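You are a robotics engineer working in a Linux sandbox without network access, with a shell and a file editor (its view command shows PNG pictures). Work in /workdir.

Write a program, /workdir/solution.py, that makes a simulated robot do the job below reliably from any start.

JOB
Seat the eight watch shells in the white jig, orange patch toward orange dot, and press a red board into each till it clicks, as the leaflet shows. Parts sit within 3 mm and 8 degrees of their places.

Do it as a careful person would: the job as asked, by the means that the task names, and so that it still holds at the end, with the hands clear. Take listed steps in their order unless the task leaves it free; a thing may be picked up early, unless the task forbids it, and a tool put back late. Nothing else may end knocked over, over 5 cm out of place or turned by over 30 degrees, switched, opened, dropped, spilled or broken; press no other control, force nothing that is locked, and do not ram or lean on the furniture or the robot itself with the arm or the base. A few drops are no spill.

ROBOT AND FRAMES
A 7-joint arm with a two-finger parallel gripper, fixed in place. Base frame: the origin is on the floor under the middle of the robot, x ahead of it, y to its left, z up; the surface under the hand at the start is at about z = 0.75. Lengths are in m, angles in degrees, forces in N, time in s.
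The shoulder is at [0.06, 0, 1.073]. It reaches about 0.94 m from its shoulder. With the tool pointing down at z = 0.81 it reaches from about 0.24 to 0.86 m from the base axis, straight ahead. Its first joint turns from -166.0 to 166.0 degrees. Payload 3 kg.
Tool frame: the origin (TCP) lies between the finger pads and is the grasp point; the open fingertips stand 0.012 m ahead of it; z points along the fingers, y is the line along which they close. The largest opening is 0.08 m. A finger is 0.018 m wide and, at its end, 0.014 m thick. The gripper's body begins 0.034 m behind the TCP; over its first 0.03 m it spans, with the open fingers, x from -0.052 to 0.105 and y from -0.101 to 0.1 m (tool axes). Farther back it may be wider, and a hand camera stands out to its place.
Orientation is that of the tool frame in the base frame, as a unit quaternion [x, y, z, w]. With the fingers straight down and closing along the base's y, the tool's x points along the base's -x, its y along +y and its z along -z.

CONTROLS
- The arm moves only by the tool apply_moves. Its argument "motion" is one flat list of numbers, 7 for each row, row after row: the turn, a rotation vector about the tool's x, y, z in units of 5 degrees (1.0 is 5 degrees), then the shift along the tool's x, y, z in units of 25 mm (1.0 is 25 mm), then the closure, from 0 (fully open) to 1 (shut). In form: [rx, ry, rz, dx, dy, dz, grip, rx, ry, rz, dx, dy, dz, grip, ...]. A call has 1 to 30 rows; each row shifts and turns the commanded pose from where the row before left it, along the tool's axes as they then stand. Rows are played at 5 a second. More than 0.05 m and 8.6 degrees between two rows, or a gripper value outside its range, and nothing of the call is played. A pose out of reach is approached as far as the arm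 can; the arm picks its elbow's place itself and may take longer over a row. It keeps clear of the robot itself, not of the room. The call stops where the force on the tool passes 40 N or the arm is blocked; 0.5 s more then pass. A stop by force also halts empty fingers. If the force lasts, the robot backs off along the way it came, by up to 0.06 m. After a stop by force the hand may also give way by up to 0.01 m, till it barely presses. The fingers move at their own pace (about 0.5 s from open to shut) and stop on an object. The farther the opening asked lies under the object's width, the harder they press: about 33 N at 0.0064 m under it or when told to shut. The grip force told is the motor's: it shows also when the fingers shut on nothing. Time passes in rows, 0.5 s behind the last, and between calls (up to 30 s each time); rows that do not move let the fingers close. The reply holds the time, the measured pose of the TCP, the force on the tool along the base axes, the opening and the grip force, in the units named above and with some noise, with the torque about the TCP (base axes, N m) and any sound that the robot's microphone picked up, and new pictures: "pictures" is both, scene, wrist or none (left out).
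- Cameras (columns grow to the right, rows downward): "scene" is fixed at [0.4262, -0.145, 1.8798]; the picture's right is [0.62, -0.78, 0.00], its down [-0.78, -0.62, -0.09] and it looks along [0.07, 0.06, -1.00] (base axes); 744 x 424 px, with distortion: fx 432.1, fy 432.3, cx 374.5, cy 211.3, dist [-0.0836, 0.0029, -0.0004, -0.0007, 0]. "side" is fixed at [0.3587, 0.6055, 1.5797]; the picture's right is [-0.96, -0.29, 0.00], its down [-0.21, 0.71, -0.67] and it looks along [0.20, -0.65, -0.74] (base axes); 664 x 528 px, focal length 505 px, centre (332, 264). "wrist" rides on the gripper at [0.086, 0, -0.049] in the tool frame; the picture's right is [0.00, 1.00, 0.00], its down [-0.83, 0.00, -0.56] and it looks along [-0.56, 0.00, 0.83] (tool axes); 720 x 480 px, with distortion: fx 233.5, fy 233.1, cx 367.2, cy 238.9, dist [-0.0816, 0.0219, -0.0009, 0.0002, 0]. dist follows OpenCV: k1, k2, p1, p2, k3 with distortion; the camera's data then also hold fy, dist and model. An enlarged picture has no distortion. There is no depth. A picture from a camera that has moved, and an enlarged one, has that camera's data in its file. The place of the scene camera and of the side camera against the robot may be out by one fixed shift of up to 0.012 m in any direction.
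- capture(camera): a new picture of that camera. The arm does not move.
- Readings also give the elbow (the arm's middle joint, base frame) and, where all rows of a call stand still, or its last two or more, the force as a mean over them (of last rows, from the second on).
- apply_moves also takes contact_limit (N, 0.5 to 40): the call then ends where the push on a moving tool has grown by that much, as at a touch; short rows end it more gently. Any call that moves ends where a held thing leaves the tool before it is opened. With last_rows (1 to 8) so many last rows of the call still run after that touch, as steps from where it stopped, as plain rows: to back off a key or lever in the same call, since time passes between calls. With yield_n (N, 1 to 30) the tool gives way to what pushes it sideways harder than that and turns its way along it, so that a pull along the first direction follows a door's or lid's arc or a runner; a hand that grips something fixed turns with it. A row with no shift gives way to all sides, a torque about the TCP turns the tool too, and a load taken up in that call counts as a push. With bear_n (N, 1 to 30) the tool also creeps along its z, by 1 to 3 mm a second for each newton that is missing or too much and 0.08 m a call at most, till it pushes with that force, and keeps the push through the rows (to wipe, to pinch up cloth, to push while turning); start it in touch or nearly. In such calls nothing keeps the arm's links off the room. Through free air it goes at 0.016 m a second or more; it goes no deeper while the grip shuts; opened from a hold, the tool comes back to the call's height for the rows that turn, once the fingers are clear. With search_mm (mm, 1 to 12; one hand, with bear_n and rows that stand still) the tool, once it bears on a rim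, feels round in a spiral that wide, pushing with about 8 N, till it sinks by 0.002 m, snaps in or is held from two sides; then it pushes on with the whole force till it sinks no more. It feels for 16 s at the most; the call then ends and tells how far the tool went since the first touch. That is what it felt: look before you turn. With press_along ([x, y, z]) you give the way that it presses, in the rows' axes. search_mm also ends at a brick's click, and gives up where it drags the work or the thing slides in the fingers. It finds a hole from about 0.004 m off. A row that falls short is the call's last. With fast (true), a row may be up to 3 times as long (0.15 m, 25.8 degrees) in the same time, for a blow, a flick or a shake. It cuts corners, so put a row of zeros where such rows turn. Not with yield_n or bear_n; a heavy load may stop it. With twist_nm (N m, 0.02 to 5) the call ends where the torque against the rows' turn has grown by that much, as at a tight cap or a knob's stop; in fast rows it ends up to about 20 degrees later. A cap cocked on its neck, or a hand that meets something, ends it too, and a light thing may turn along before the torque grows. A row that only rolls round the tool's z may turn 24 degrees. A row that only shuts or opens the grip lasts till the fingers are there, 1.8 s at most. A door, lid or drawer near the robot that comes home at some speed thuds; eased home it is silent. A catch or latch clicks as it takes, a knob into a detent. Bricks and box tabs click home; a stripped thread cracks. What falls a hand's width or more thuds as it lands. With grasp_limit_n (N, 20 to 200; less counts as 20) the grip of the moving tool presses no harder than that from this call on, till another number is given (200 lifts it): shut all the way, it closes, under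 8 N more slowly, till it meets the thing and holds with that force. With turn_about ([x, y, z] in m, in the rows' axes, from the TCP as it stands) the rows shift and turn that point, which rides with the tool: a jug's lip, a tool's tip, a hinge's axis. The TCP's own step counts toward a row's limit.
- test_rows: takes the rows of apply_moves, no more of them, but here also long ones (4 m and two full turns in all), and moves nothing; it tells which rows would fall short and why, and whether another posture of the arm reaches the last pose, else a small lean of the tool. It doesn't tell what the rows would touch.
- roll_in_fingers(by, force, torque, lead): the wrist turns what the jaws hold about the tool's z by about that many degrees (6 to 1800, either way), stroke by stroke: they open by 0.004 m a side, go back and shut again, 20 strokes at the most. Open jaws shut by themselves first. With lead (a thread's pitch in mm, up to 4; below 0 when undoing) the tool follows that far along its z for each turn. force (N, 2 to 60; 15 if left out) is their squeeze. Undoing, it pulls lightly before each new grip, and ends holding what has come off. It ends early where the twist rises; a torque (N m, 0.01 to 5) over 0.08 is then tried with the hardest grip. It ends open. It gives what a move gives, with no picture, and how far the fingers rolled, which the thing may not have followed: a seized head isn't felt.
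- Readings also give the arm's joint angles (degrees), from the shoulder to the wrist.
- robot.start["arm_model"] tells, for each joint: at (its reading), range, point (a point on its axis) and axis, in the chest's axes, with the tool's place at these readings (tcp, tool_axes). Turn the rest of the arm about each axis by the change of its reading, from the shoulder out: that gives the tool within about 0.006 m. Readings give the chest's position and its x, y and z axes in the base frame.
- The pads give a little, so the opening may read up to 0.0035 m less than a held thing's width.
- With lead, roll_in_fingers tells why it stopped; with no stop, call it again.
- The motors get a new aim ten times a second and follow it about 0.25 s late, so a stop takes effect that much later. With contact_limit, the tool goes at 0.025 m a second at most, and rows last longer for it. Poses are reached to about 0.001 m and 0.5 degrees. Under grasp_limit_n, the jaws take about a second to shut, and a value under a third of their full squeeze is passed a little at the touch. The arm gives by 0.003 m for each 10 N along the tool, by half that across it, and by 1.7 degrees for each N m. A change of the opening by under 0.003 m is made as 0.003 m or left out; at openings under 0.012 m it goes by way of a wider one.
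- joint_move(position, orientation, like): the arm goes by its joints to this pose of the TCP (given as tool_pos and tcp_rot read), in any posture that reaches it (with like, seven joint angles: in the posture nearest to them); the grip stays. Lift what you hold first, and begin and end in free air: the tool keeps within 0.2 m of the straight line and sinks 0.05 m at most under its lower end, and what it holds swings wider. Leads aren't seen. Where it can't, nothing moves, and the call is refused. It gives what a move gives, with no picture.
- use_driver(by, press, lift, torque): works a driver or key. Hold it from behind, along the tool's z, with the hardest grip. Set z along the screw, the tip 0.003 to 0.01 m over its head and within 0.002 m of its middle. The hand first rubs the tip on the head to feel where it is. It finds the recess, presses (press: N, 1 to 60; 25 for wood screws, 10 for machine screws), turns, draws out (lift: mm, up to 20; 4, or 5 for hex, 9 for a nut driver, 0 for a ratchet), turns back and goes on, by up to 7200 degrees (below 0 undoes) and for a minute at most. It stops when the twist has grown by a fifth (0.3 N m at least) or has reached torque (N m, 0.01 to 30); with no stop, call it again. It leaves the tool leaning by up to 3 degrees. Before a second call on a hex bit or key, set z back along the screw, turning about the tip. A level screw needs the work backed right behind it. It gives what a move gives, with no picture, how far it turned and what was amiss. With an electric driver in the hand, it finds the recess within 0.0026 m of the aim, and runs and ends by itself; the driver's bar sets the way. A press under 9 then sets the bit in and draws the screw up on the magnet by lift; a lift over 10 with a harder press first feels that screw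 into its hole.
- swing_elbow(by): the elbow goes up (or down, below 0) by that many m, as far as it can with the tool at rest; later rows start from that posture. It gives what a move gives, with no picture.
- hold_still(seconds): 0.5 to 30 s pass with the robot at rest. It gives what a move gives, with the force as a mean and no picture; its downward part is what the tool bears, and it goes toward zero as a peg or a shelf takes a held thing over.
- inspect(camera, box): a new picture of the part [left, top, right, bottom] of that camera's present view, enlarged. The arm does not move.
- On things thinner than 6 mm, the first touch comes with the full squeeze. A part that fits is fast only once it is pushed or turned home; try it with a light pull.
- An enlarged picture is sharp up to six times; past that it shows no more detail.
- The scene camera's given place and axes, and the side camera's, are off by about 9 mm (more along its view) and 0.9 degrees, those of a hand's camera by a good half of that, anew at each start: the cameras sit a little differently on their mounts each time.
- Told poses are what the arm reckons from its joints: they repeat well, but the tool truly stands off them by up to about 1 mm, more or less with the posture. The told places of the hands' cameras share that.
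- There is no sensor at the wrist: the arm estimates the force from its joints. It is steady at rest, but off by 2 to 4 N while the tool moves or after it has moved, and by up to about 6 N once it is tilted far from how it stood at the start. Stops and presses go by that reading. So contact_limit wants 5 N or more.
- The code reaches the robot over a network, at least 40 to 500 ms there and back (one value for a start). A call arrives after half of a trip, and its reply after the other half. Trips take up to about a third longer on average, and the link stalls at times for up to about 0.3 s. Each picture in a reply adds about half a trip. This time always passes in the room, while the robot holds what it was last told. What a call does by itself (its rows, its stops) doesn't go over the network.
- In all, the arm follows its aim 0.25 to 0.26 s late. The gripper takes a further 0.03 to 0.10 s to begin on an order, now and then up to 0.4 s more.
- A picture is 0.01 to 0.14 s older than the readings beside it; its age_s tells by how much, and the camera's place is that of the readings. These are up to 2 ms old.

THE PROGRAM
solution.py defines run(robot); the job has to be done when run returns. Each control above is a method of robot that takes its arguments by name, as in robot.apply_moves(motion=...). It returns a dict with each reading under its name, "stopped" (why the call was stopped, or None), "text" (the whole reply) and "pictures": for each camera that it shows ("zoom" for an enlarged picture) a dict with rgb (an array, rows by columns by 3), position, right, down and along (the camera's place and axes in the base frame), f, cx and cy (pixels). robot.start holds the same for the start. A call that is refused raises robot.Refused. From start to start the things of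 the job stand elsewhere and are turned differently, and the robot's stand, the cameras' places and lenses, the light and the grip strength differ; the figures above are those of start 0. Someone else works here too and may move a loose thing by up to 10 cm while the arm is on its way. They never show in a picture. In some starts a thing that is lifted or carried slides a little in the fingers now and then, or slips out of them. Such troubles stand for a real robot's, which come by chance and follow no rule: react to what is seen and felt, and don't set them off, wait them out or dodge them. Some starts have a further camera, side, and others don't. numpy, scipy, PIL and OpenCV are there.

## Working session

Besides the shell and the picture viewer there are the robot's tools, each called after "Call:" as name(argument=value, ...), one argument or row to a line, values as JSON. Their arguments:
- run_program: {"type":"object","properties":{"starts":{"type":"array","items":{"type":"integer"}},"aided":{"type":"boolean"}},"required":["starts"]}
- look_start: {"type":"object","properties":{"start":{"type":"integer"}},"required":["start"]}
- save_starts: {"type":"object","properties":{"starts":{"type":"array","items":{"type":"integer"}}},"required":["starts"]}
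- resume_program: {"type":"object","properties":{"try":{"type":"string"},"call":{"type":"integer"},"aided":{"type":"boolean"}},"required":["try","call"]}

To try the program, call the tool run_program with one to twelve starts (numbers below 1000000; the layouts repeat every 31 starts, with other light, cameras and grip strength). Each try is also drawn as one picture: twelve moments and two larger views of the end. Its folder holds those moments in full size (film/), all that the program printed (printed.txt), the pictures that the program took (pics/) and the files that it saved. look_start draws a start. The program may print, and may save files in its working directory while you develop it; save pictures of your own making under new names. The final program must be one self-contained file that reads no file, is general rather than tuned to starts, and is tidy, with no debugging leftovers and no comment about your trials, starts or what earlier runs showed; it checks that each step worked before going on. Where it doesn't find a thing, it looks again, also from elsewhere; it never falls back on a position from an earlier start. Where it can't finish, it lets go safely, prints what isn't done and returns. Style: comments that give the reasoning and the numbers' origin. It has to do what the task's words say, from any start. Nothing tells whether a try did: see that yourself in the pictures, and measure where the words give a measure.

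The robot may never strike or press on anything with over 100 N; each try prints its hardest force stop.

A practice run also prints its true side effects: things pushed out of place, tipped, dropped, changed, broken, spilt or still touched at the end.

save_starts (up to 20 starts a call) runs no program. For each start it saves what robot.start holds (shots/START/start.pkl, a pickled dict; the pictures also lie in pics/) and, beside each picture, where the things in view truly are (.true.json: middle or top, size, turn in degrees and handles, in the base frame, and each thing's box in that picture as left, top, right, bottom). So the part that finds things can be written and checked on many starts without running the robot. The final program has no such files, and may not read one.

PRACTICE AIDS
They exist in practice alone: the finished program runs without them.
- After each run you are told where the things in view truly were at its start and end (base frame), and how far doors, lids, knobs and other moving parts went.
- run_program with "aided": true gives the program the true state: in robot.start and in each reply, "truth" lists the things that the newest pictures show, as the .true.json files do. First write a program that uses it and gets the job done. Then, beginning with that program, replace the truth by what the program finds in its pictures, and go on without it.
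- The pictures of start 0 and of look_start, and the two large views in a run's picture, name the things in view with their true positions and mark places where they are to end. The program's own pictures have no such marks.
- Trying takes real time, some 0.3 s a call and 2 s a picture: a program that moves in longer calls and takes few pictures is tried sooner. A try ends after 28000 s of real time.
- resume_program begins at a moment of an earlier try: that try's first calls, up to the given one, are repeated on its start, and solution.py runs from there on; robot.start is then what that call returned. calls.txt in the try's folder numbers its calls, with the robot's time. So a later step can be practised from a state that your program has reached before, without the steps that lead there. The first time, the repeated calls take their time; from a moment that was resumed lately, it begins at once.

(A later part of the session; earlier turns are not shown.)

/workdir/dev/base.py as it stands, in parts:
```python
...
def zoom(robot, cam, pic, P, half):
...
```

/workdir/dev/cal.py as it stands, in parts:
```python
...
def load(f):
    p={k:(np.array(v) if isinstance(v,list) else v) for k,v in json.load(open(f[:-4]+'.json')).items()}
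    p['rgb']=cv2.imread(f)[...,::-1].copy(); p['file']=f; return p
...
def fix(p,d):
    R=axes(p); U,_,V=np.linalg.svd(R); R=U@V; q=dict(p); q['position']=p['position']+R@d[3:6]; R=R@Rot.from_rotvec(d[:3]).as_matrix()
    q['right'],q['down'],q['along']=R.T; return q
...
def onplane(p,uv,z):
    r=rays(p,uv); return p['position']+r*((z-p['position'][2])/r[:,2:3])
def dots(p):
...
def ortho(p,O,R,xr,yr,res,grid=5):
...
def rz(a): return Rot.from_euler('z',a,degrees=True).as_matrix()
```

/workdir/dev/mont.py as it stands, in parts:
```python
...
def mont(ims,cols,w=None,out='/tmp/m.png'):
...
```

View /tmp/a.png

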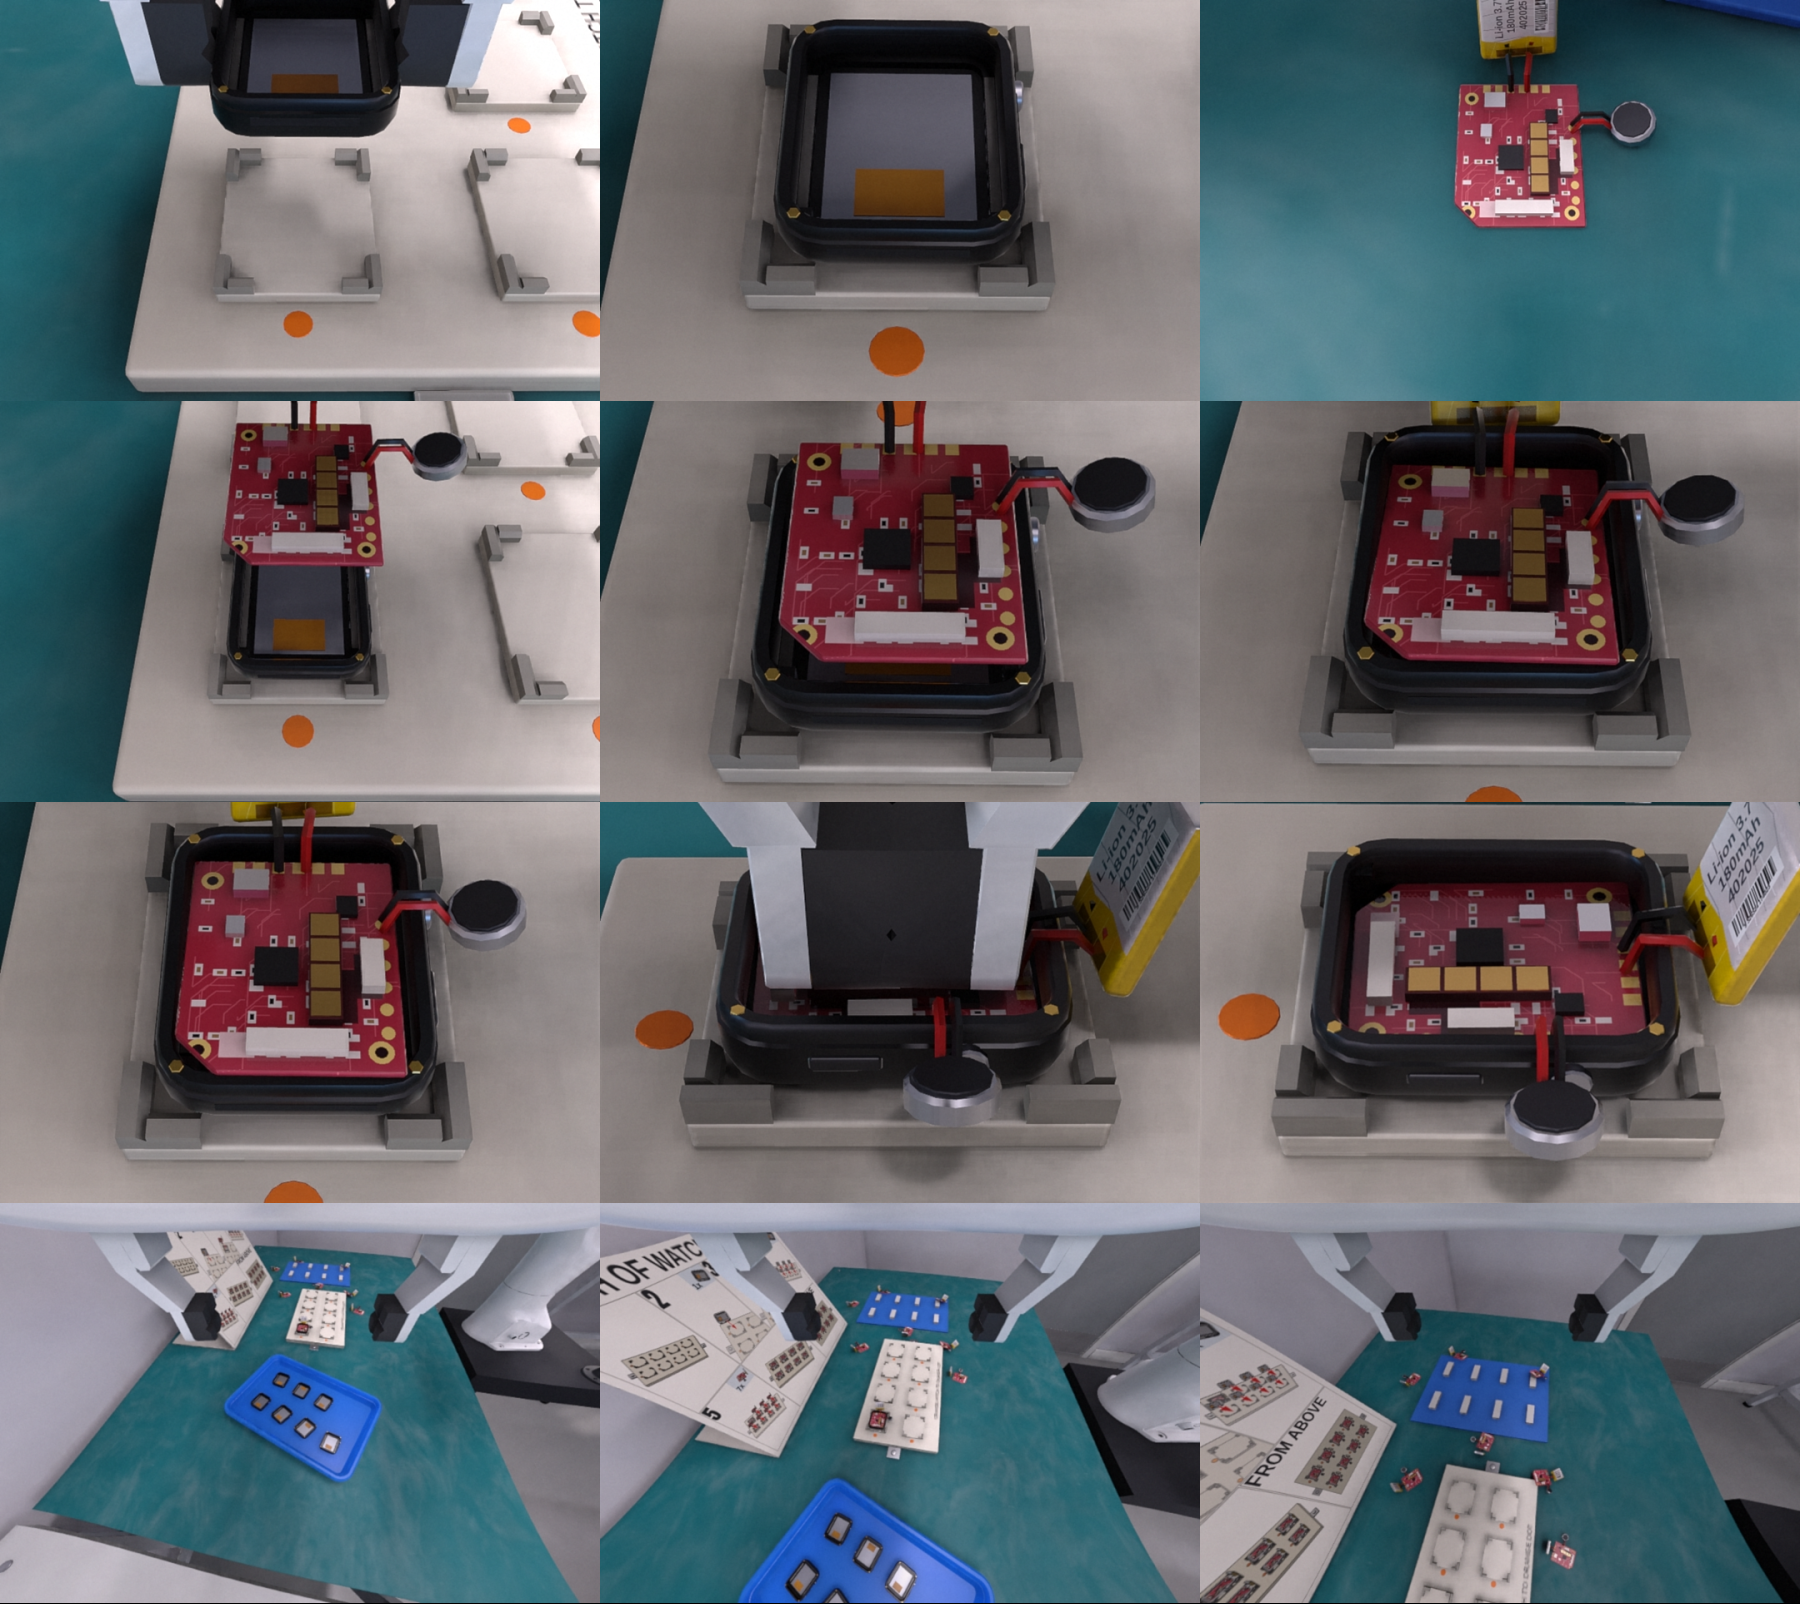

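```bash
cd /workdir; cat > /tmp/t.py <<'EOF'
import sys; sys.path.insert(0,'/workdir/dev')
from cal import *; from mont import mont
x=np.load('/tmp/cal1.npy')
z=[fix(load(f),x) for f in sorted(glob.glob('runs/006_start1/pics/*zoom.png'))]
w=[fix(load(f),x) for f in sorted(glob.glob('runs/006_start1/pics/*wrist.png'))]
z5=[fix(load(f),x) for f in sorted(glob.glob('runs/005_start1/pics/*zoom.png'))]
w5=[fix(load(f),x) for f in sorted(glob.glob('runs/005_start1/pics/*wrist.png'))]
Ob=np.array([0.472,-0.222,0.751])+rz(15)@[-0.0073,0.0071,0]
mont([ortho(z[3],Ob,rz(15),(-18,18),(-15,15),0.04,2),ortho(z5[17],Ob,rz(19),(-18,18),(-16.5,13.5),0.04,2)],2,out='/tmp/a.png')
mont([w5[1]['file'],w5[4]['file'],w[-2]['file'],w[-1]['file'],w5[11]['file'],w5[12]['file']],2,out='/tmp/b.png')
EOF
python3 /tmp/t.py
```

```text
(no output)
```

View /tmp/a.png

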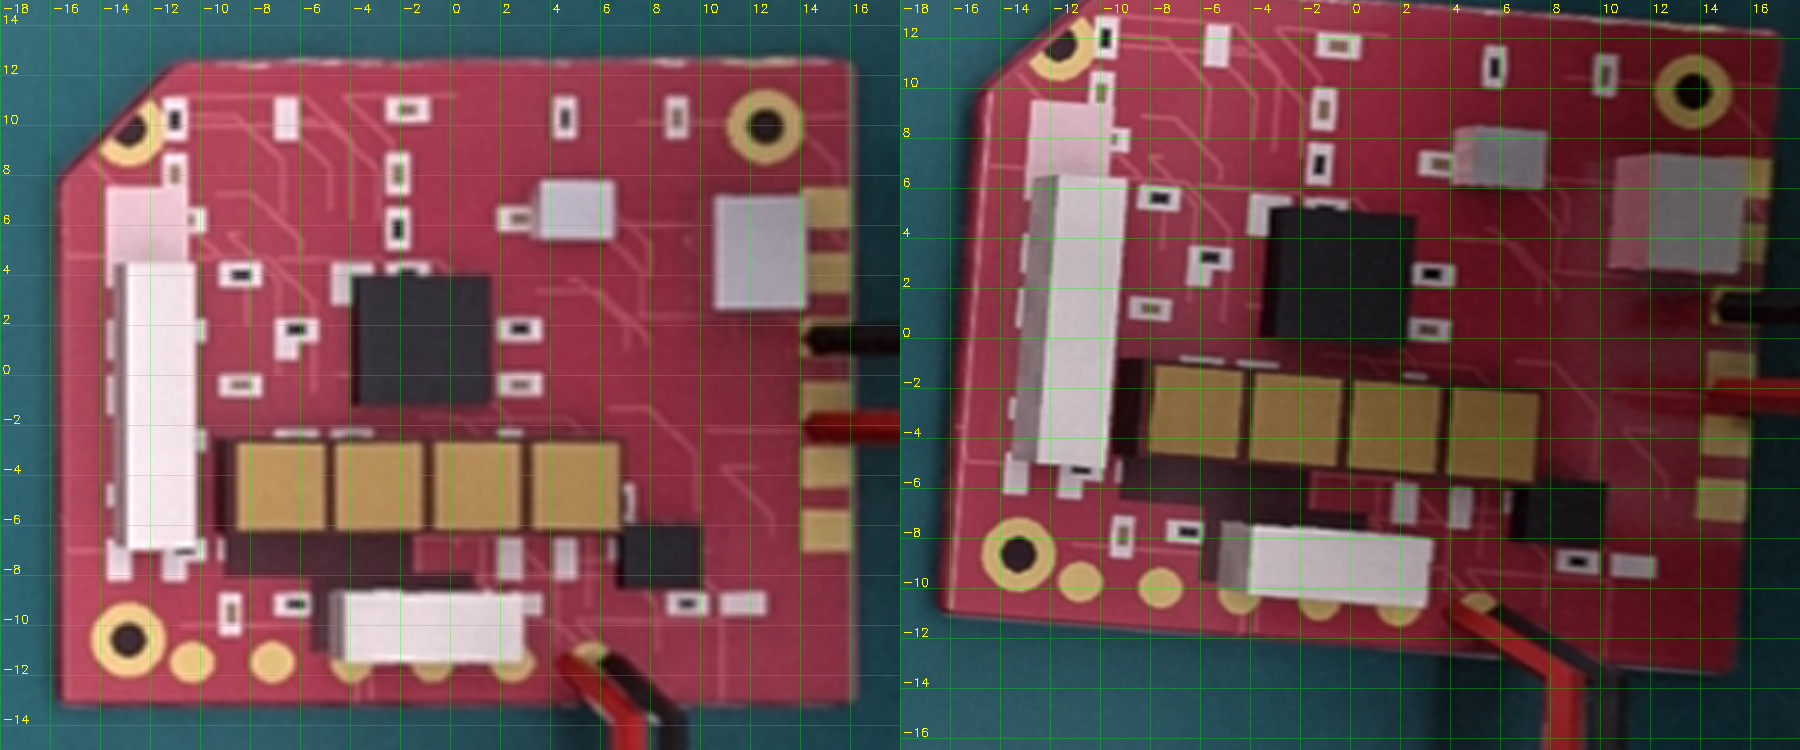

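View /tmp/b.png

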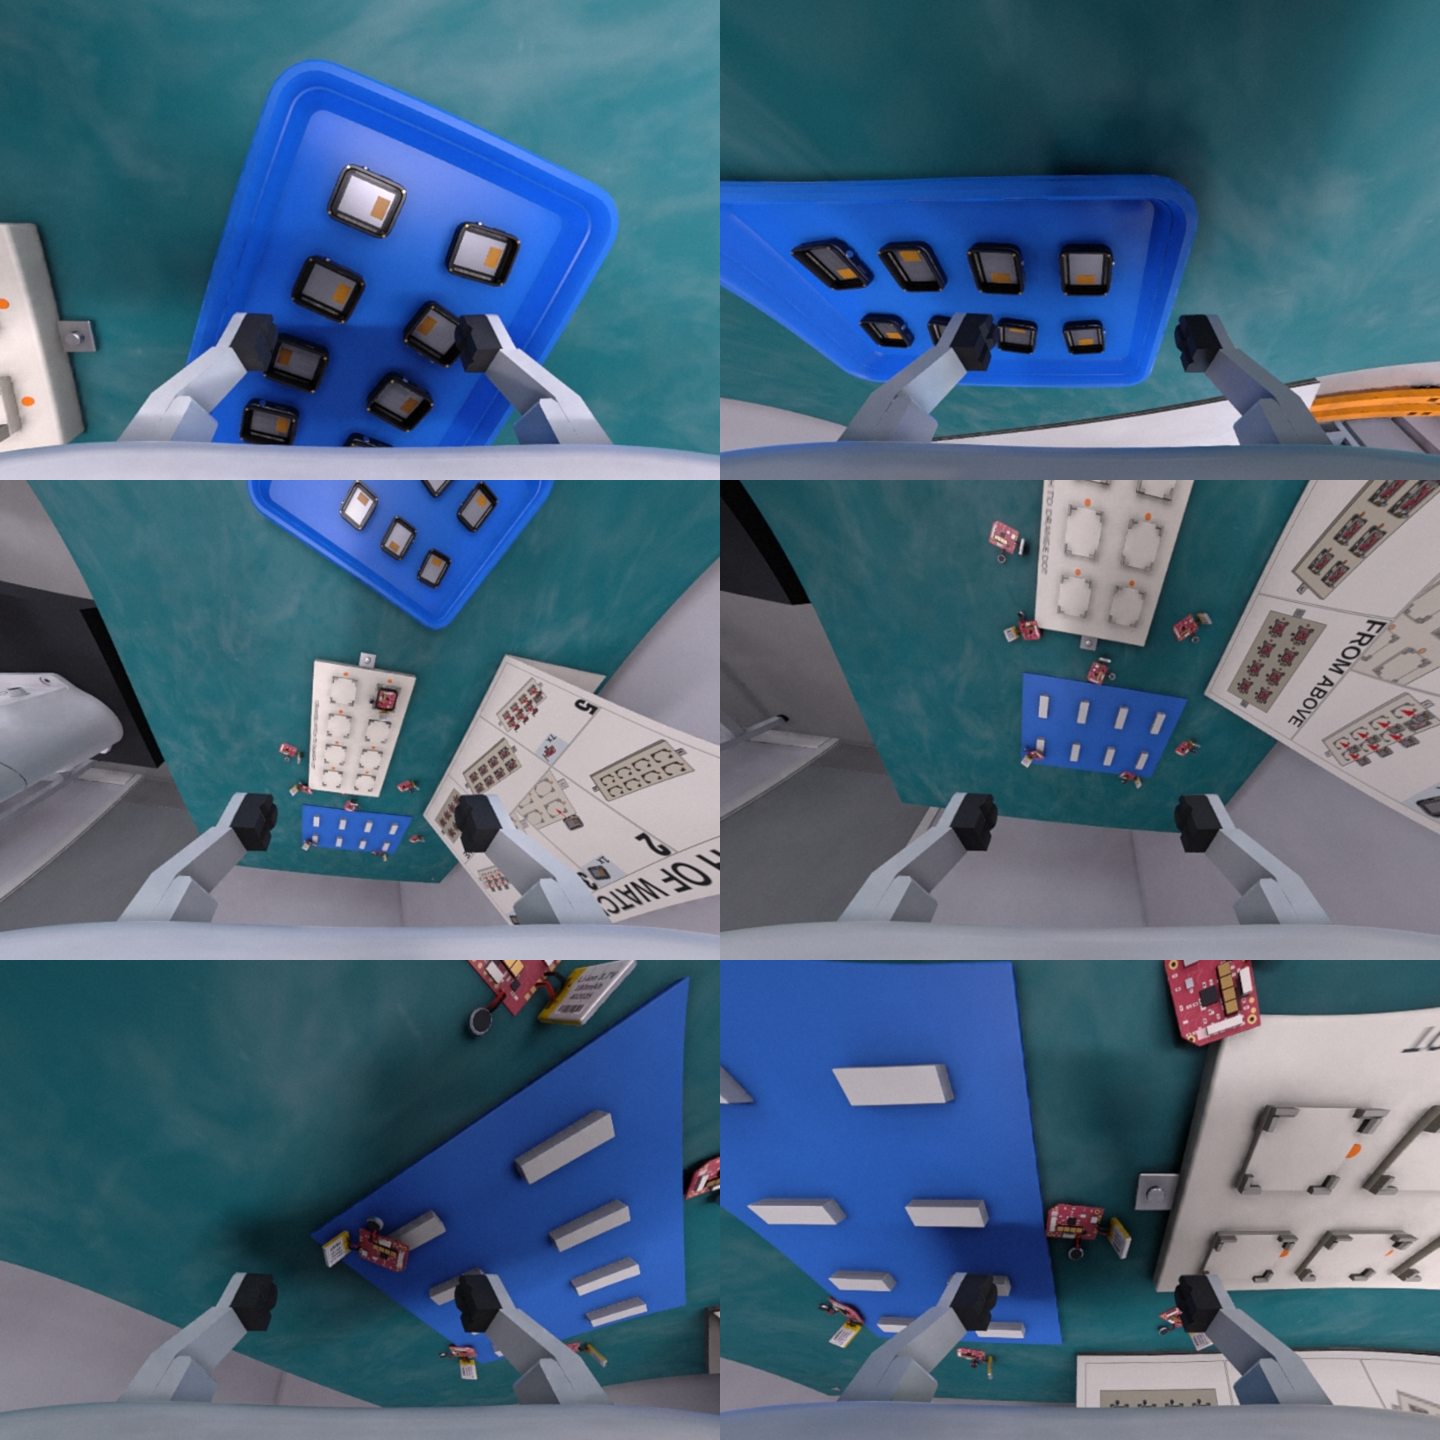

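```bash
cd /workdir; cat >> /tmp/t.py <<'EOF'
import pickle
# tray: blue hull from two views at several heights
for zz in (0.765,0.77,0.775,0.78,0.785):
    out=[]
    for p in (w[-3],):
        r=p['rgb'].astype(int); m=((r[...,2]>1.5*r[...,1])&(r[...,2]>100)).astype(np.uint8)
        n,l,st,c=cv2.connectedComponentsWithStats(m); v,u=np.nonzero(l==1+np.argmax(st[1:,4]))
        rc=cv2.minAreaRect((onplane(p,np.c_[u,v],zz)[:,:2]*1000).astype(np.float32))
    c=np.array([0.604,0.415,0]);R=rz(-24)
    print(zz,np.round(rc[0]),np.round(rc[1]),round(rc[2],1),'far rim', ((onplane(w5[4],[(300,387)],zz)-c)@R).round(3)[0,:2],'right rim',((onplane(w5[4],[(452,300)],zz)-c)@R).round(3)[0,:2],((onplane(w5[1],[(470,117),(565,325)],zz)-c)@R).round(3)[:,:2].ravel())
print('floor',((onplane(w5[1],[(440,155),(530,300)],0.754)-c)@R).round(3))
print('mat',onplane(w[-1],[(303,193),(467,220),(432,298),(301,282)],0.754).round(3))
print('rest',onplane(w[-1],[(323,227),(363,233),(402,238),(439,243),(322,266),(356,273),(389,277),(422,281)],0.762).round(3))
print('rest c',onplane(w5[12],[(112,110),(217,105),(227,142),(130,146)],0.762).round(4))
print('jig',onplane(w[-2],[(315,180),(416,195),(379,316),(308,310)],0.762).round(3))
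print('leaf foot',onplane(w[-2],[(504,175),(425,335)],0.755).round(3),onplane(w[-1],[(484,214)],0.755).round(3))
st=pickle.load(open('shots/1/start.pkl','rb'))['pictures']
for a,b in [((492,327),(447,80)),((357,406),(599,166)),((460,261),(377,228)),((340,315),(490,322))]:
    print(tri((st['scene'],a),(st['side'],b)))
print(tri((st['scene'],(515,313)),(st['side'],(447,80))))
EOF
python3 /tmp/t.py
```

```text
0.765 [605. 412.] [208. 290.] 67.7 far rim [-0.019  0.12 ] right rim [-0.142 -0.018] [-0.146 -0.007 -0.067  0.104]
0.77 [604. 415.] [204. 285.] 67.7 far rim [-0.022  0.107] right rim [-0.14  -0.024] [-0.143 -0.008 -0.067  0.098]
0.775 [604. 419.] [201. 281.] 67.7 far rim [-0.025  0.095] right rim [-0.137 -0.029] [-0.141 -0.009 -0.068  0.093]
0.78 [604. 422.] [198. 277.] 67.7 far rim [-0.028  0.083] right rim [-0.134 -0.035] [-0.138 -0.01  -0.069  0.087]
0.785 [603. 425.] [195. 272.] 67.7 far rim [-0.031  0.07 ] right rim [-0.131 -0.041] [-0.136 -0.011 -0.069  0.082]
floor [[-0.125 -0.01   0.754]
 [-0.071  0.084  0.754]]
mat [[ 0.511 -0.176  0.754]
 [ 0.79  -0.177  0.754]
 [ 0.795 -0.376  0.754]
 [ 0.511 -0.376  0.754]]
rest [[ 0.548 -0.229  0.762]
 [ 0.617 -0.23   0.762]
 [ 0.686 -0.228  0.762]
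 [ 0.754 -0.227  0.762]
 [ 0.552 -0.317  0.762]
 [ 0.619 -0.323  0.762]
 [ 0.685 -0.323  0.762]
 [ 0.753 -0.322  0.762]]
rest c [[ 0.5416 -0.2509  0.762 ]
 [ 0.541  -0.2071  0.762 ]
 [ 0.5548 -0.2074  0.762 ]
 [ 0.5552 -0.2517  0.762 ]]
jig [[ 0.527  0.202  0.762]
 [ 0.684  0.204  0.762]
 [ 0.686 -0.096  0.762]
 [ 0.525 -0.104  0.762]]
leaf foot [[ 0.812  0.259  0.755]
 [ 0.819 -0.161  0.755]] [[ 0.814 -0.16   0.755]]
(array([0.94247568, 0.20305388, 1.03628829]), np.float64(0.00239919816172639))
(array([ 0.97148087, -0.15878403,  1.01097581]), np.float64(0.011924389797843838))
(array([0.8260799 , 0.27432641, 0.68623714]), np.float64(0.019363562720845575))
(array([ 0.80559394, -0.14947541,  0.75091324]), np.float64(0.031333432428781345))
(array([0.96176356, 0.26193657, 1.01499079]), np.float64(0.02041728575887906))
```

```bash
mkdir -p /workdir/src; cd /workdir; cat > src/a_vision.py <<'EOF'
"""Seat eight watch shells in the jig and press a red board into each.

The order is the leaflet's: a shell into the far left nest, its board, seven
more shells, seven more boards. A board's battery ends on the side away from
the orange dot.

The wrist camera is first calibrated on the jig's dots. Parts are then found by
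fitting their edges in enlarged pictures, again before each grip, and once more
in the fingers, so that a moved or slid part costs no accuracy. A board is only
1 mm thick and can't be pinched off the table; it is taken, with the lightest
grip, by its battery, which stands up on stiff leads. A part that can't be taken
the way it has to go in (too far, tilted, hemmed in) is put on a free spot first.

Poses are 4 x 4 matrices, lengths in m and angles in degrees. The sizes of the
things were triangulated in calibrated close-ups.
"""
from collections import Counter
from dataclasses import dataclass
from itertools import permutations, product

import cv2
import numpy as np
from numpy.linalg import inv, norm
from scipy.optimize import least_squares
from scipy.spatial.transform import Rotation

MM = 0.001
UP = np.array([0.0, 0.0, 1.0])
TABLE_Z = 0.75  # As told; the calibration measures it.


class Trouble(Exception):
    """A step did not work; the job goes on from what is seen next."""


# ---------------------------------------------------------------- geometry

def pose(rotation=np.eye(3), place=(0, 0, 0)):
    rotation, place = np.asarray(rotation, float), np.asarray(place, float)
    out = np.zeros(np.broadcast_shapes(rotation.shape[:-2], place.shape[:-1]) + (4, 4))
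    out[..., :3, :3], out[..., :3, 3], out[..., 3, 3] = rotation, place, 1
    return out


def shift(x=0.0, y=0.0, z=0.0):
    return pose(place=(x, y, z))


def spin(axis, degrees):
    vector = np.multiply.outer(np.radians(degrees), np.eye(3)["xyz".index(axis)])
    return pose(Rotation.from_rotvec(vector).as_matrix())


def nudge(six):
    """The pose of a rotation vector (radians) and a shift."""
    return pose(Rotation.from_rotvec(six[:3]).as_matrix(), six[3:])


def carry(frames, points):
    """Points (n x 3) given in one or many frames, in the frames' parent."""
    return np.asarray(points) @ np.swapaxes(frames[..., :3, :3], -1, -2) + frames[..., None, :3, 3]


def unit(vectors):
    return vectors / np.maximum(norm(vectors, axis=-1, keepdims=True), 1e-12)


def dot(a, b):
    return np.sum(a * b, axis=-1)


def angle(a, b):
    return np.degrees(np.arccos(np.clip(dot(unit(a), unit(b)), -1, 1)))


def heading(vectors):
    return np.degrees(np.arctan2(vectors[..., 1], vectors[..., 0]))


def tilt(frames):
    return angle(frames[..., :3, 2], UP)


def levelled(frame):
    return shift(*frame[:3, 3]) @ spin("z", heading(frame[:3, 0]))


def apart(a, b):
    """The distance and the angle between two poses."""
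    turn = Rotation.from_matrix(a[:3, :3].T @ b[:3, :3])
    return norm(a[:3, 3] - b[:3, 3]), np.degrees(turn.magnitude())


def lattice(xs, ys, zs):
    """All points with these coordinates, which are in mm."""
    return np.array(list(product(xs, ys, zs)), float) * MM


# ---------------------------------------------------------------- pictures

class View:
    """A picture with its camera; `correction` leads from its told pose to its true one."""

    def __init__(self, picture, correction=np.eye(4)):
        self.rgb = np.asarray(picture["rgb"], np.float32)
        axes = np.column_stack([picture[key] for key in ("right", "down", "along")])
        self.told = pose(Rotation.from_matrix(axes).as_matrix(), picture["position"])
        self.pose = self.told @ correction
        self.focal = np.array([picture["f"], picture.get("fy", picture["f"])])
        self.centre = np.array([picture["cx"], picture["cy"]])
        self.dist = np.array(picture.get("dist", np.zeros(5)), float)
        self.size = np.array(self.rgb.shape[1::-1])

    def project(self, points):
        local = (points - self.pose[:3, 3]) @ self.pose[:3, :3]
        # Clipping sends what is beside or behind the camera far out of the picture.
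        x, y = (np.clip(local[..., i] / np.maximum(local[..., 2], 1e-6), -3, 3) for i in (0, 1))
        k1, k2, p1, p2, k3 = self.dist
        r2 = x * x + y * y
        gain = 1 + r2 * (k1 + r2 * (k2 + r2 * k3))
        bent = [x * gain + 2 * p1 * x * y + p2 * (r2 + 2 * x * x),
                y * gain + 2 * p2 * x * y + p1 * (r2 + 2 * y * y)]
        return np.stack(bent, -1) * self.focal + self.centre

    def on_plane(self, pixels, z):
        """Where the rays of these pixels meet the level plane at z."""
        bent = ((np.asarray(pixels, float) - self.centre) / self.focal).reshape(-1, 1, 2)
        flat = cv2.undistortPointsIter(bent, np.eye(3), self.dist, None, None,
                                       (cv2.TERM_CRITERIA_COUNT, 20, 0)).reshape(-1, 2)
        rays = np.column_stack([flat, np.ones(len(flat))]) @ self.pose[:3, :3].T
        return self.pose[:3, 3] + rays * (z - self.pose[2, 3]) / np.minimum(rays[:, 2:], -1e-3)

    def shows(self, points, border=2):
        pixels = self.project(points)
        return np.all((pixels >= border) & (pixels < self.size - border), axis=-1)

    def scale(self, point):
        """Pixels for each metre at this point."""
        return self.focal[0] / max((point - self.pose[:3, 3]) @ self.pose[:3, 2], 0.03)


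def sample(image, pixels):
    return cv2.remap(image, pixels.astype(np.float32), None, cv2.INTER_LINEAR,
                     borderMode=cv2.BORDER_REPLICATE)


def colours(rgb):
    """Masks of the colours at the work place, as ratios so that shade doesn't matter."""
    r, g, b = np.moveaxis(rgb + 4.0, -1, 0)
    pale = np.maximum(g, b) < 1.25 * r  # White under any cast; the table has 1.4 even in glare.
    blue = ~pale & (b > 1.45 * g)       # The table has about 1.1, tray and mat 1.7 or more.
    return {"pale": pale, "blue": blue, "table": ~pale & ~blue & (g > 1.25 * r),
            "red": (r > 1.35 * g) & (r > g + 14) & (b > 0.85 * g),
            "orange": (r > 1.6 * b) & (r > 1.2 * g) & (g > 1.05 * b) & (r > 50)}


def blobs(mask, least):
    """The pixels (column, row) of each patch of at least so many, the largest first."""
    _, labels, stats, _ = cv2.connectedComponentsWithStats(mask.astype(np.uint8))
    order = 1 + np.argsort(-stats[1:, cv2.CC_STAT_AREA])
    return [np.argwhere(labels == i)[:, ::-1] for i in order if stats[i, cv2.CC_STAT_AREA] >= least]


def peaks(score, spacing, least, most):
    """The highest points (column, row) of an image, at least `spacing` pixels apart."""
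    score, found = score.astype(np.float32), []
    while len(found) < most:
        _, value, _, where = cv2.minMaxLoc(score)
        if value <= least:
            break
        found.append(np.array(where))
        cv2.circle(score, where, int(spacing), float(least) - 1, -1)
    return found


# ---------------------------------------------------------------- the parts

# Weights on red, green and blue that are higher inside an edge than outside it.
RED, NOT_RED, ORANGE, BRIGHT = (1, -1, 0), (-1, 1, 0), (1, 0, -1), (0.6, 0.4, 0)
OUTLINE, BOLD, FINE = range(3)


def polygon_edges(corners, top, foot, tint, role, spacing=1.0):
    """Samples along an anticlockwise polygon (mm): x, y, top, foot, normal, tint, role."""
    corners, rows = np.array(corners, float), []
    for a, b in zip(corners, np.roll(corners, -1, axis=0)):
        count = max(1, int(norm(b - a) / spacing))
        along = unit(b - a)
        rows += [[*(a + (b - a) * (i + 0.5) / count), top, foot, along[1], -along[0], *tint, role]
                 for i in range(count)]
    return rows


def box_edges(x, y, length, width, *rest):
    corners = np.array([(-1, -1), (1, -1), (1, 1), (-1, 1)]) * (length / 2, width / 2)
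    return polygon_edges(corners + (x, y), *rest)


def disc_edges(x, y, radius, z, tint, count):
    turns = np.arange(count) * 2 * np.pi / count
    return [[x + radius * c, y + radius * s, z, z, c, s, *tint, FINE]
            for c, s in zip(np.cos(turns), np.sin(turns))]


class Kind:
    """A sort of part. Its frame lies in the middle of its underside, with the jig's axes
    when it is seated.

    edges: what is fitted in pictures. mark: a patch of colour (place, tint, radius) that
    leads the search. handle: points of what the pads take; grip_at: its middle, which is to
    lie grip_depth ahead of the TCP. grips: closing axis, width and cost, the one that it is
    put in with first. body: points on its hull. seat_z: its height over the nest's floor.
    """

    def seen_edges(self, eye, rough):
        """Points, normals and tints of the edges to fit from `eye` (in the part's frame)."""
        points, role = self.edges[:, :3] * MM, self.edges[:, 9]
        normals = np.column_stack([self.edges[:, 4:6], np.zeros(len(points))])
        facing = dot(eye - points, normals) > 0
        # A raised block meets its ground at its foot on the near side, at its top on the far one.
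        points[facing, 2] = self.edges[facing, 3] * MM
        # Fine marks would be mixed up from afar; the near outline is blurred by the side face.
        use = role != FINE if rough else ~(facing & (role == OUTLINE))
        use &= ~self.hidden(points, eye)
        return points[use], normals[use], self.edges[use, 6:9]


class Shell(Kind):
    """38 x 32 x 9.2 mm with an opening of 33.6 x 27.6; the patch lies toward -x."""
    name = "shell"
    edges = np.array(
        box_edges(0, 0, 27.0, 21.0, 3.2, 3.2, BRIGHT, BOLD, 1.5)        # Grey floor.
        + box_edges(-8.55, 0, 7.7, 12.0, 3.5, 3.5, ORANGE, BOLD)        # Patch.
        + [row for x, y in product((-16.2, 16.2), (-13.2, 13.2))        # Brass screws.
           for row in disc_edges(x, y, 0.72, 9.3, BRIGHT, 12)])
    mark = np.array([-8.0, 0, 3.5]) * MM, ORANGE, 3 * MM
    handle = np.vstack([lattice(range(-15, 16, 2), (-16, 16), range(2, 10)),
                        lattice((-19, 19), range(-11, 12, 2), range(2, 10))])
    grip_at, grip_depth = np.array([0, 0, 6.3]) * MM, 7 * MM  # The tips stay 1.3 mm up.
    grips = ((0, 1, 0), 32 * MM, 0), ((1, 0, 0), 38 * MM, 30)
    body = lattice(np.linspace(-18, 18, 13), np.linspace(-15, 15, 11), (0, 9.3))
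    seat_z = 0.0

    def hidden(self, points, eye):
        """What lies behind the near wall."""
        at_rim = points + (eye - points) * (9.2 * MM - points[:, 2:]) / (eye[2] - points[:, 2:])
        return (points[:, 2] < 9 * MM) & np.any(abs(at_rim[:, :2]) > (16.2 * MM, 13.2 * MM), axis=1)


class Board(Kind):
    """31.5 x 25.5 x 1 mm; the battery stands beyond +x and leans out, the motor lies beyond -y."""
    name = "board"
    edges = np.array(
        polygon_edges([(-15.75, -12.75), (15.75, -12.75), (15.75, 12.75), (-11.0, 12.75),
                       (-15.75, 8.0)], 1, 0.5, RED, OUTLINE, 1.2)
        + box_edges(-1.7, 1.75, 5.2, 5.2, 1.9, 1, NOT_RED, BOLD)        # Black chip.
        + box_edges(-12.5, -0.9, 2.8, 11.4, 2.8, 1, NOT_RED, BOLD)      # White socket.
        + box_edges(-1.95, -4.1, 15.6, 3.8, 2.7, 1, NOT_RED, BOLD, 1.5)  # Gold row.
        + box_edges(11.1, 5.25, 3.6, 4.5, 2.7, 2.7, NOT_RED, FINE)      # Silver can.
        + disc_edges(-13.2, -10.25, 1.5, 1, NOT_RED, 12)                # Gold rings and a pad.
        + disc_edges(12.25, 10.25, 1.5, 1, NOT_RED, 12)
        + disc_edges(-7.4, -11.15, 0.87, 1, NOT_RED, 6)
        + [row for x, y in ((-6.85, 10.55), (4.3, 10.55), (8.75, 10.55), (-2.4, 8.35), (-9.05, -9.2))
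           for row in box_edges(x, y, 1.0, 1.75, 1, 1, NOT_RED, FINE)]  # Small white marks.
        + [row for x, y in ((-2.0, 10.9), (-8.65, 4.35), (-8.65, -0.1), (2.5, 2.15), (11.4, -8.8))
           for row in box_edges(x, y, 1.75, 1.0, 1, 1, NOT_RED, FINE)])
    mark = np.array([1.0, 1.5, 1.0]) * MM, RED, 9 * MM
    battery = shift(26.0 * MM, 0, 11.5 * MM) @ spin("y", 12)  # 3.6 x 16 x 19 mm.
    handle = carry(battery, lattice((-1.8, 1.8), range(-8, 9, 2), np.arange(-9, 9.5, 1.0)))
    grip_at, grip_depth = np.array([27.2, 0, 17.0]) * MM, 3 * MM  # The tips clear a shell's rim.
    grips = ((0, 1, 0), 16 * MM, 0), (battery[:3, 0], 3.6 * MM, 40)
    body = np.vstack([lattice(np.linspace(-15, 15, 11), np.linspace(-12, 12, 9), (0, 2.8)),
                      lattice((2, 5, 8), range(-27, -11, 3), (5.5,)),   # Motor and its leads.
                      lattice((15, 18, 21), (-2, 2), (7,)),             # Battery leads.
                      carry(battery, lattice((-1.8, 1.8), np.linspace(-8, 8, 6), (-9, -3, 3, 9.5)))])
    seat_z = 4.3 * MM

    def hidden(self, points, eye):
        """What lies behind the battery."""
        points, eye = carry(inv(self.battery), points), carry(inv(self.battery), [eye])[0]
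        crossing = points + (eye - points) * points[:, :1] / (points[:, :1] - max(eye[0], 1e-6))
        return (eye[0] > 0) & (abs(crossing[:, 1]) < 9.5 * MM) & (crossing[:, 2] < 13 * MM)


SHELL, BOARD = Shell(), Board()
GOOD_FIT = 0.55  # Share of edges met: a right pose has about 0.8, a wrong one under 0.4.


def refine(view, kind, frame, reaches=(2.5, 1.5, 1.1, 0.6, 0.45, 0.45)):
    """Draw a pose onto the edges in an enlarged picture, seeking them within ever smaller
    reaches (mm). Gives the share of edges that were met, and the pose."""
    share = 0.0
    for reach in reaches:
        eye = (inv(frame) @ view.pose)[:3, 3]
        points, normals, tints = kind.seen_edges(eye, rough=reach > 1)
        inside = view.shows(carry(frame, points))
        if eye[2] < 0.2 * norm(eye) or inside.sum() < 30:
            return 0.0, frame
        pixels = view.project(carry(frame, points))
        along = unit(view.project(carry(frame, points + 1e-4 * np.cross(UP, normals))) - pixels)
        across = np.column_stack([-along[:, 1], along[:, 0]])
        per_mm = view.scale(frame[:3, 3]) * MM
        step = max(reach * per_mm, 3.0) / 12
        soft = cv2.GaussianBlur(view.rgb, (0, 0), max(0.8, step))
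        lines = pixels[:, None] + across[:, None] * step * np.arange(-14, 15)[:, None]
        profile = dot(sample(soft, lines), tints[:, None])
        fall = profile[:, :-2] - profile[:, 2:]
        best = 1 + np.argmax(fall[:, 1:-1] * np.exp(-(np.arange(-12, 13) / 16) ** 2), axis=1)
        before, top, after = (fall[np.arange(len(best)), best + i] for i in (-1, 0, 1))
        vertex = np.clip((after - before) / np.maximum(2 * (2 * top - before - after), 1e-6), -1, 1)
        found = pixels + across * ((best - 13 + vertex) * step)[:, None]
        clear = inside & (top >= np.maximum(before, after))
        clear &= top > max(0.2 * np.percentile(top, 75), 0.8)
        # Gauss-Newton with Cauchy weights; the damping (mm, and 20 mm for a radian) holds
        # what a picture barely tells.
        for _ in range(4):
            to_camera = inv(view.pose) @ frame
            local = carry(to_camera, points)
            flat = local[:, :2] / local[:, 2:]
            miss = dot(found - flat * view.focal - view.centre, across)
            slope = np.column_stack([across, -dot(across, flat)]) * view.focal[0] / local[:, 2:]
            slope = slope @ to_camera[:3, :3]
            jacobian = np.hstack([np.cross(points, slope), slope])
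            weighted = jacobian.T * clear / (1 + (miss / (2.5 * step)) ** 2) ** 2
            damping = np.diag(np.repeat([20.0, 1 / MM], 3) * per_mm) ** 2 * 0.02 * reach ** 2
            frame = frame @ nudge(np.linalg.solve(weighted @ jacobian + damping, weighted @ miss))
        share = np.mean(clear & (abs(miss) < max(0.12 * per_mm, 0.8)))
    return share, frame


# Turns to try in a search: every 12 degrees about the vertical, level and tilted all round.
SEARCH_TURNS = np.concatenate(
    [spin("z", way) @ spin("y", lean) @ spin("z", np.arange(0, 360, 12) - way)
     for lean, ways in ((0, 1), (16, 6), (32, 10)) for way in np.arange(ways) * 360 / ways])


def search(view, kind, near, within):
    """The best fit (share, pose) of a part in any turn, up to `within` from a point."""
    place, tint, radius = kind.mark
    shrink = min(1.0, 1 / (view.scale(near) * 0.6 * MM))  # Down to 0.6 mm a pixel.
    per_metre = view.scale(near) * shrink
    small = cv2.resize(view.rgb, None, fx=shrink, fy=shrink, interpolation=cv2.INTER_AREA)
    glow = np.clip(small @ np.float32(tint) / (small.mean(axis=2) + 20) - 0.12, 0, 0.25)
    glow = cv2.GaussianBlur(glow, (0, 0), radius * per_metre, borderType=cv2.BORDER_CONSTANT)
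    rows, columns = np.indices(glow.shape)
    middle = view.project(near) * shrink
    glow[np.hypot(columns - middle[0], rows - middle[1]) > (within + 0.01) * per_metre] = 0
    small = cv2.GaussianBlur(small, (0, 0), 0.7 * MM * per_metre)
    points, normals, tints = (a[::2] for a in kind.seen_edges(UP, rough=True))
    offsets = lattice(np.arange(-6, 6.1, 1.5), np.arange(-6, 6.1, 1.5), [0])[:, :2] * per_metre
    fits = [(0.0, None)]
    for peak in peaks(glow, 0.025 * per_metre, max(0.01, 0.4 * glow.max()), 3):
        anchor = view.on_plane([(peak + 0.5) / shrink], near[2] + place[2])[0]
        frames = shift(*anchor) @ SEARCH_TURNS @ shift(*-place)
        inner, outer = (view.project(carry(frames, points + side * MM * normals)) * shrink - 0.5
                        for side in (-1, 1))
        scores = np.array([
            np.tanh(np.einsum("fpc,pc->fp", sample(small, inner + offset)
                              - sample(small, outer + offset), tints) / 30).mean(axis=1)
            for offset in offsets])
        tried = []
        for index in np.argsort(-scores.max(axis=0)):
            if any(apart(frames[index], other)[1] < 25 for other in tried):
                continue
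            tried.append(frames[index])
            move = view.pose[:3, :2] @ offsets[np.argmax(scores[:, index])] / per_metre
            fits.append(refine(view, kind, shift(*move) @ frames[index]))
            if len(tried) == 10 or fits[-1][0] > 0.75:
                break
        if max(share for share, _ in fits) > GOOD_FIT:
            break
    share, frame = max(fits, key=lambda fit: fit[0])
    if frame is not None:
        # A flat thing looks nearly the same with its normal mirrored in the line of sight.
        sight = unit(view.pose[:3, 3] - frame[:3, 3]) @ frame[:3, :3]
        mirror = unit(np.cross(UP, sight)) * 2 * np.radians(angle(UP, sight))
        fits += [refine(view, kind, frame @ nudge([*turn, 0, 0, 0])) for turn in (0 * UP, mirror)]
    return max(fits, key=lambda fit: fit[0])


def locate(view, kind, guess, within):
    """The pose of a part that should be about at `guess`, or None."""
    fits = [refine(view, kind, guess), refine(view, kind, guess, (0.9, 0.7, 0.6, 0.45, 0.45))]
    if max(share for share, _ in fits) < 0.7:
        fits.append(search(view, kind, guess[:3, 3], within))
    share, frame = max(fits, key=lambda fit: fit[0])
    return frame if share > GOOD_FIT and apart(frame, guess)[0] < within else None

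EOF
cat > dev/tv.py <<'EOF'
import sys,glob,time; sys.path[:0]=['/workdir/dev','/workdir/src']
from cal import load; from mont import mont
from a_vision import *
np.set_printoptions(suppress=True,linewidth=200)
C=nudge(np.load('/tmp/cal1.npy')[:6])
z4=sorted(glob.glob('runs/004_start1/pics/*zoom.png'));z5=sorted(glob.glob('runs/005_start1/pics/*zoom.png'));z6=sorted(glob.glob('runs/006_start1/pics/*zoom.png'))
B=np.array([0.4631,-0.217,0.75]);S=np.array([0.5121,0.4149,0.754]);N=np.array([0.6451,0.158,0.766])
cases=[(f,BOARD,B) for f in z4[13:25]+z5[16:18]+z6[3:4]]+[(f,SHELL,S) for f in z5[:6]+z6[:1]]+[(z6[2],SHELL,N),(z6[4],SHELL,N),(z6[1],SHELL,N+[0,0,.046]),(z6[4],BOARD,N+[0,0,.045]),(z6[5],BOARD,N+[0,0,.012])]+[(z6[i],BOARD,N) for i in (6,7,9)]
cases+=[(z5[12+i],BOARD,np.array(p)) for i,p in enumerate([[0.506,-0.103,0.756],[0.529,-0.344,0.756],[0.636,-0.15,0.756],[0.743,-0.387,0.756]])]
if __name__=='__main__':
  for f,k,p in cases:
    v=View(load(f),C);t=time.time()
    s,T=search(v,k,p+[0.003,0.003,0.004],0.03)
    print(f[5:8],f[-12:-9],k.name,round(s,2),*(() if T is None else (((T[:3,3]-p)*1000).round(2),round(heading(T[:3,0]),1),round(tilt(T),1))),'t',round(time.time()-t,2))
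EOF
python3 dev/tv.py
```

```text
004 052 board 0.64 [ 0.19 -0.15  0.92] 15.1 1.3 t 0.36
004 056 board 0.7 [0.16 0.05 1.07] 15.0 2.1 t 0.33
004 059 board 0.67 [-0.2  -0.58  0.46] 15.0 0.5 t 0.32
004 063 board 0.69 [ 0.23  0.42 -0.26] 14.9 0.1 t 0.33
004 066 board 0.72 [ 0.26  0.   -0.09] 15.1 0.2 t 0.36
004 070 board 0.66 [ 0.93  0.09 -0.14] 15.1 0.1 t 0.29
004 074 board 0.76 [0.22 0.01 0.  ] 15.2 0.4 t 0.31
004 077 board 0.68 [-0.11  0.51  0.26] 15.0 0.5 t 0.33
004 081 board 0.64 [-0.14 -0.4  -0.56] 14.9 0.3 t 0.35
004 084 board 0.64 [-0.27 -0.87 -0.75] 14.9 0.1 t 0.32
004 088 board 0.7 [-0.25 -0.07  0.74] 15.0 1.3 t 0.31
004 091 board 0.58 [-0.02 -0.22  1.01] 15.0 1.5 t 0.35
005 058 board 0.67 [-0.27 -0.09  0.44] 15.0 0.2 t 0.35
005 061 board 0.63 [-0.07  0.56  0.63] 14.5 0.4 t 0.35
006 033 board 0.48 [-0.17 -0.37  1.19] 15.0 0.7 t 0.33
005 003 shell 0.65 [ 0.29 -0.22 -1.43] -113.5 3.0 t 0.33
005 007 shell 0.65 [-0.01  0.16 -0.94] -113.3 0.1 t 0.32
005 011 shell 0.82 [ 0.25 -0.25 -0.02] -113.5 0.2 t 0.13
005 014 shell 0.8 [ 0.24  0.57 -0.67] -113.5 0.4 t 0.13
005 018 shell 0.92 [-0.02 -0.05  0.22] -113.4 0.1 t 0.12
005 022 shell 0.78 [ 0.1  -0.17 -0.2 ] -113.4 0.1 t 0.17
006 004 shell 0.51 [ 0.04 -0.34 -0.47] -113.3 0.4 t 0.29
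006 029 shell 0.66 [-0.04 -1.02 -0.76] -90.5 0.5 t 0.29
006 044 shell 0.34 [-0.07  0.76 -0.57] -90.6 5.8 t 0.76
006 016 shell 0.44 [-1.11 -1.22 -0.9 ] -90.6 0.9 t 0.23
006 044 board 0.67 [-0.58  0.33  1.65] -90.7 0.7 t 0.34
006 049 board 0.78 [-0.14  0.69  0.41] -90.3 0.3 t 0.37
006 059 board 0.75 [0.87 2.3  7.46] -90.8 7.2 t 0.16
006 064 board 0.76 [0.71 2.24 8.16] -90.7 5.5 t 0.16
006 093 board 0.63 [0.51 0.09 4.31] -88.8 0.5 t 0.34
005 041 board 0.49 [12.7  -3.51  3.25] -162.5 22.1 t 0.32
005 045 board 0.6 [13.08  3.55  8.57] -132.3 26.8 t 0.33
005 048 board 0.7 [-9.37 -7.44 -3.45] 78.2 7.3 t 0.35
005 052 board 0.72 [-6.09 11.62 -1.56] -14.5 13.6 t 0.36
```

```bash
cd /workdir; cat > dev/fitm.py <<'EOF'
from tv import *
import a_vision as A, inspect
src=inspect.getsource(A.refine).replace("    return share, frame","    return share, frame, dict(points=points,found=found,across=across,clear=clear,miss=miss,per_mm=per_mm,eye=eye,normals=normals)").replace("def refine","def refine2")
exec(src,A.__dict__)
def overlay(v,k,T,half=0.026):
    s,T,d=A.refine2(v,k,T,(0.6,0.45)); c=v.project(T[:3,3]+[0,0,.004]); h=half*v.scale(T[:3,3]); z=300/h
    M=np.array([[z,0,300-z*c[0]],[0,z,250-z*c[1]]]); im=cv2.warpAffine(v.rgb[...,::-1].astype(np.uint8),M,(600,500),flags=cv2.INTER_CUBIC)
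    for u,f,cl,m in zip(v.project(carry(T,d['points'])),d['found'],d['clear'],d['miss']):
        ok=cl and abs(m)<max(.12*d['per_mm'],.8); u=tuple(np.round(M@[*u,1]).astype(int)); f=tuple(np.round(M@[*f,1]).astype(int))
        cv2.circle(im,u,2,(0,255,0) if ok else (0,255,255) if cl else (255,0,255),-1)
        if cl: cv2.line(im,u,f,(255,255,0),1)
    cv2.putText(im,'%.2f'%s,(5,20),0,.7,(255,255,255),2)
    return im
if __name__=='__main__':
    ims=[]
    for i in (14,15,21,22,24,30):
        f,k,p=cases[i];v=View(load(f),C);s,T=search(v,k,p+[0,0,.004],0.03);ims.append(overlay(v,k,T))
    mont(ims,3)
EOF
python3 dev/fitm.py
```

```text
(no output)
```

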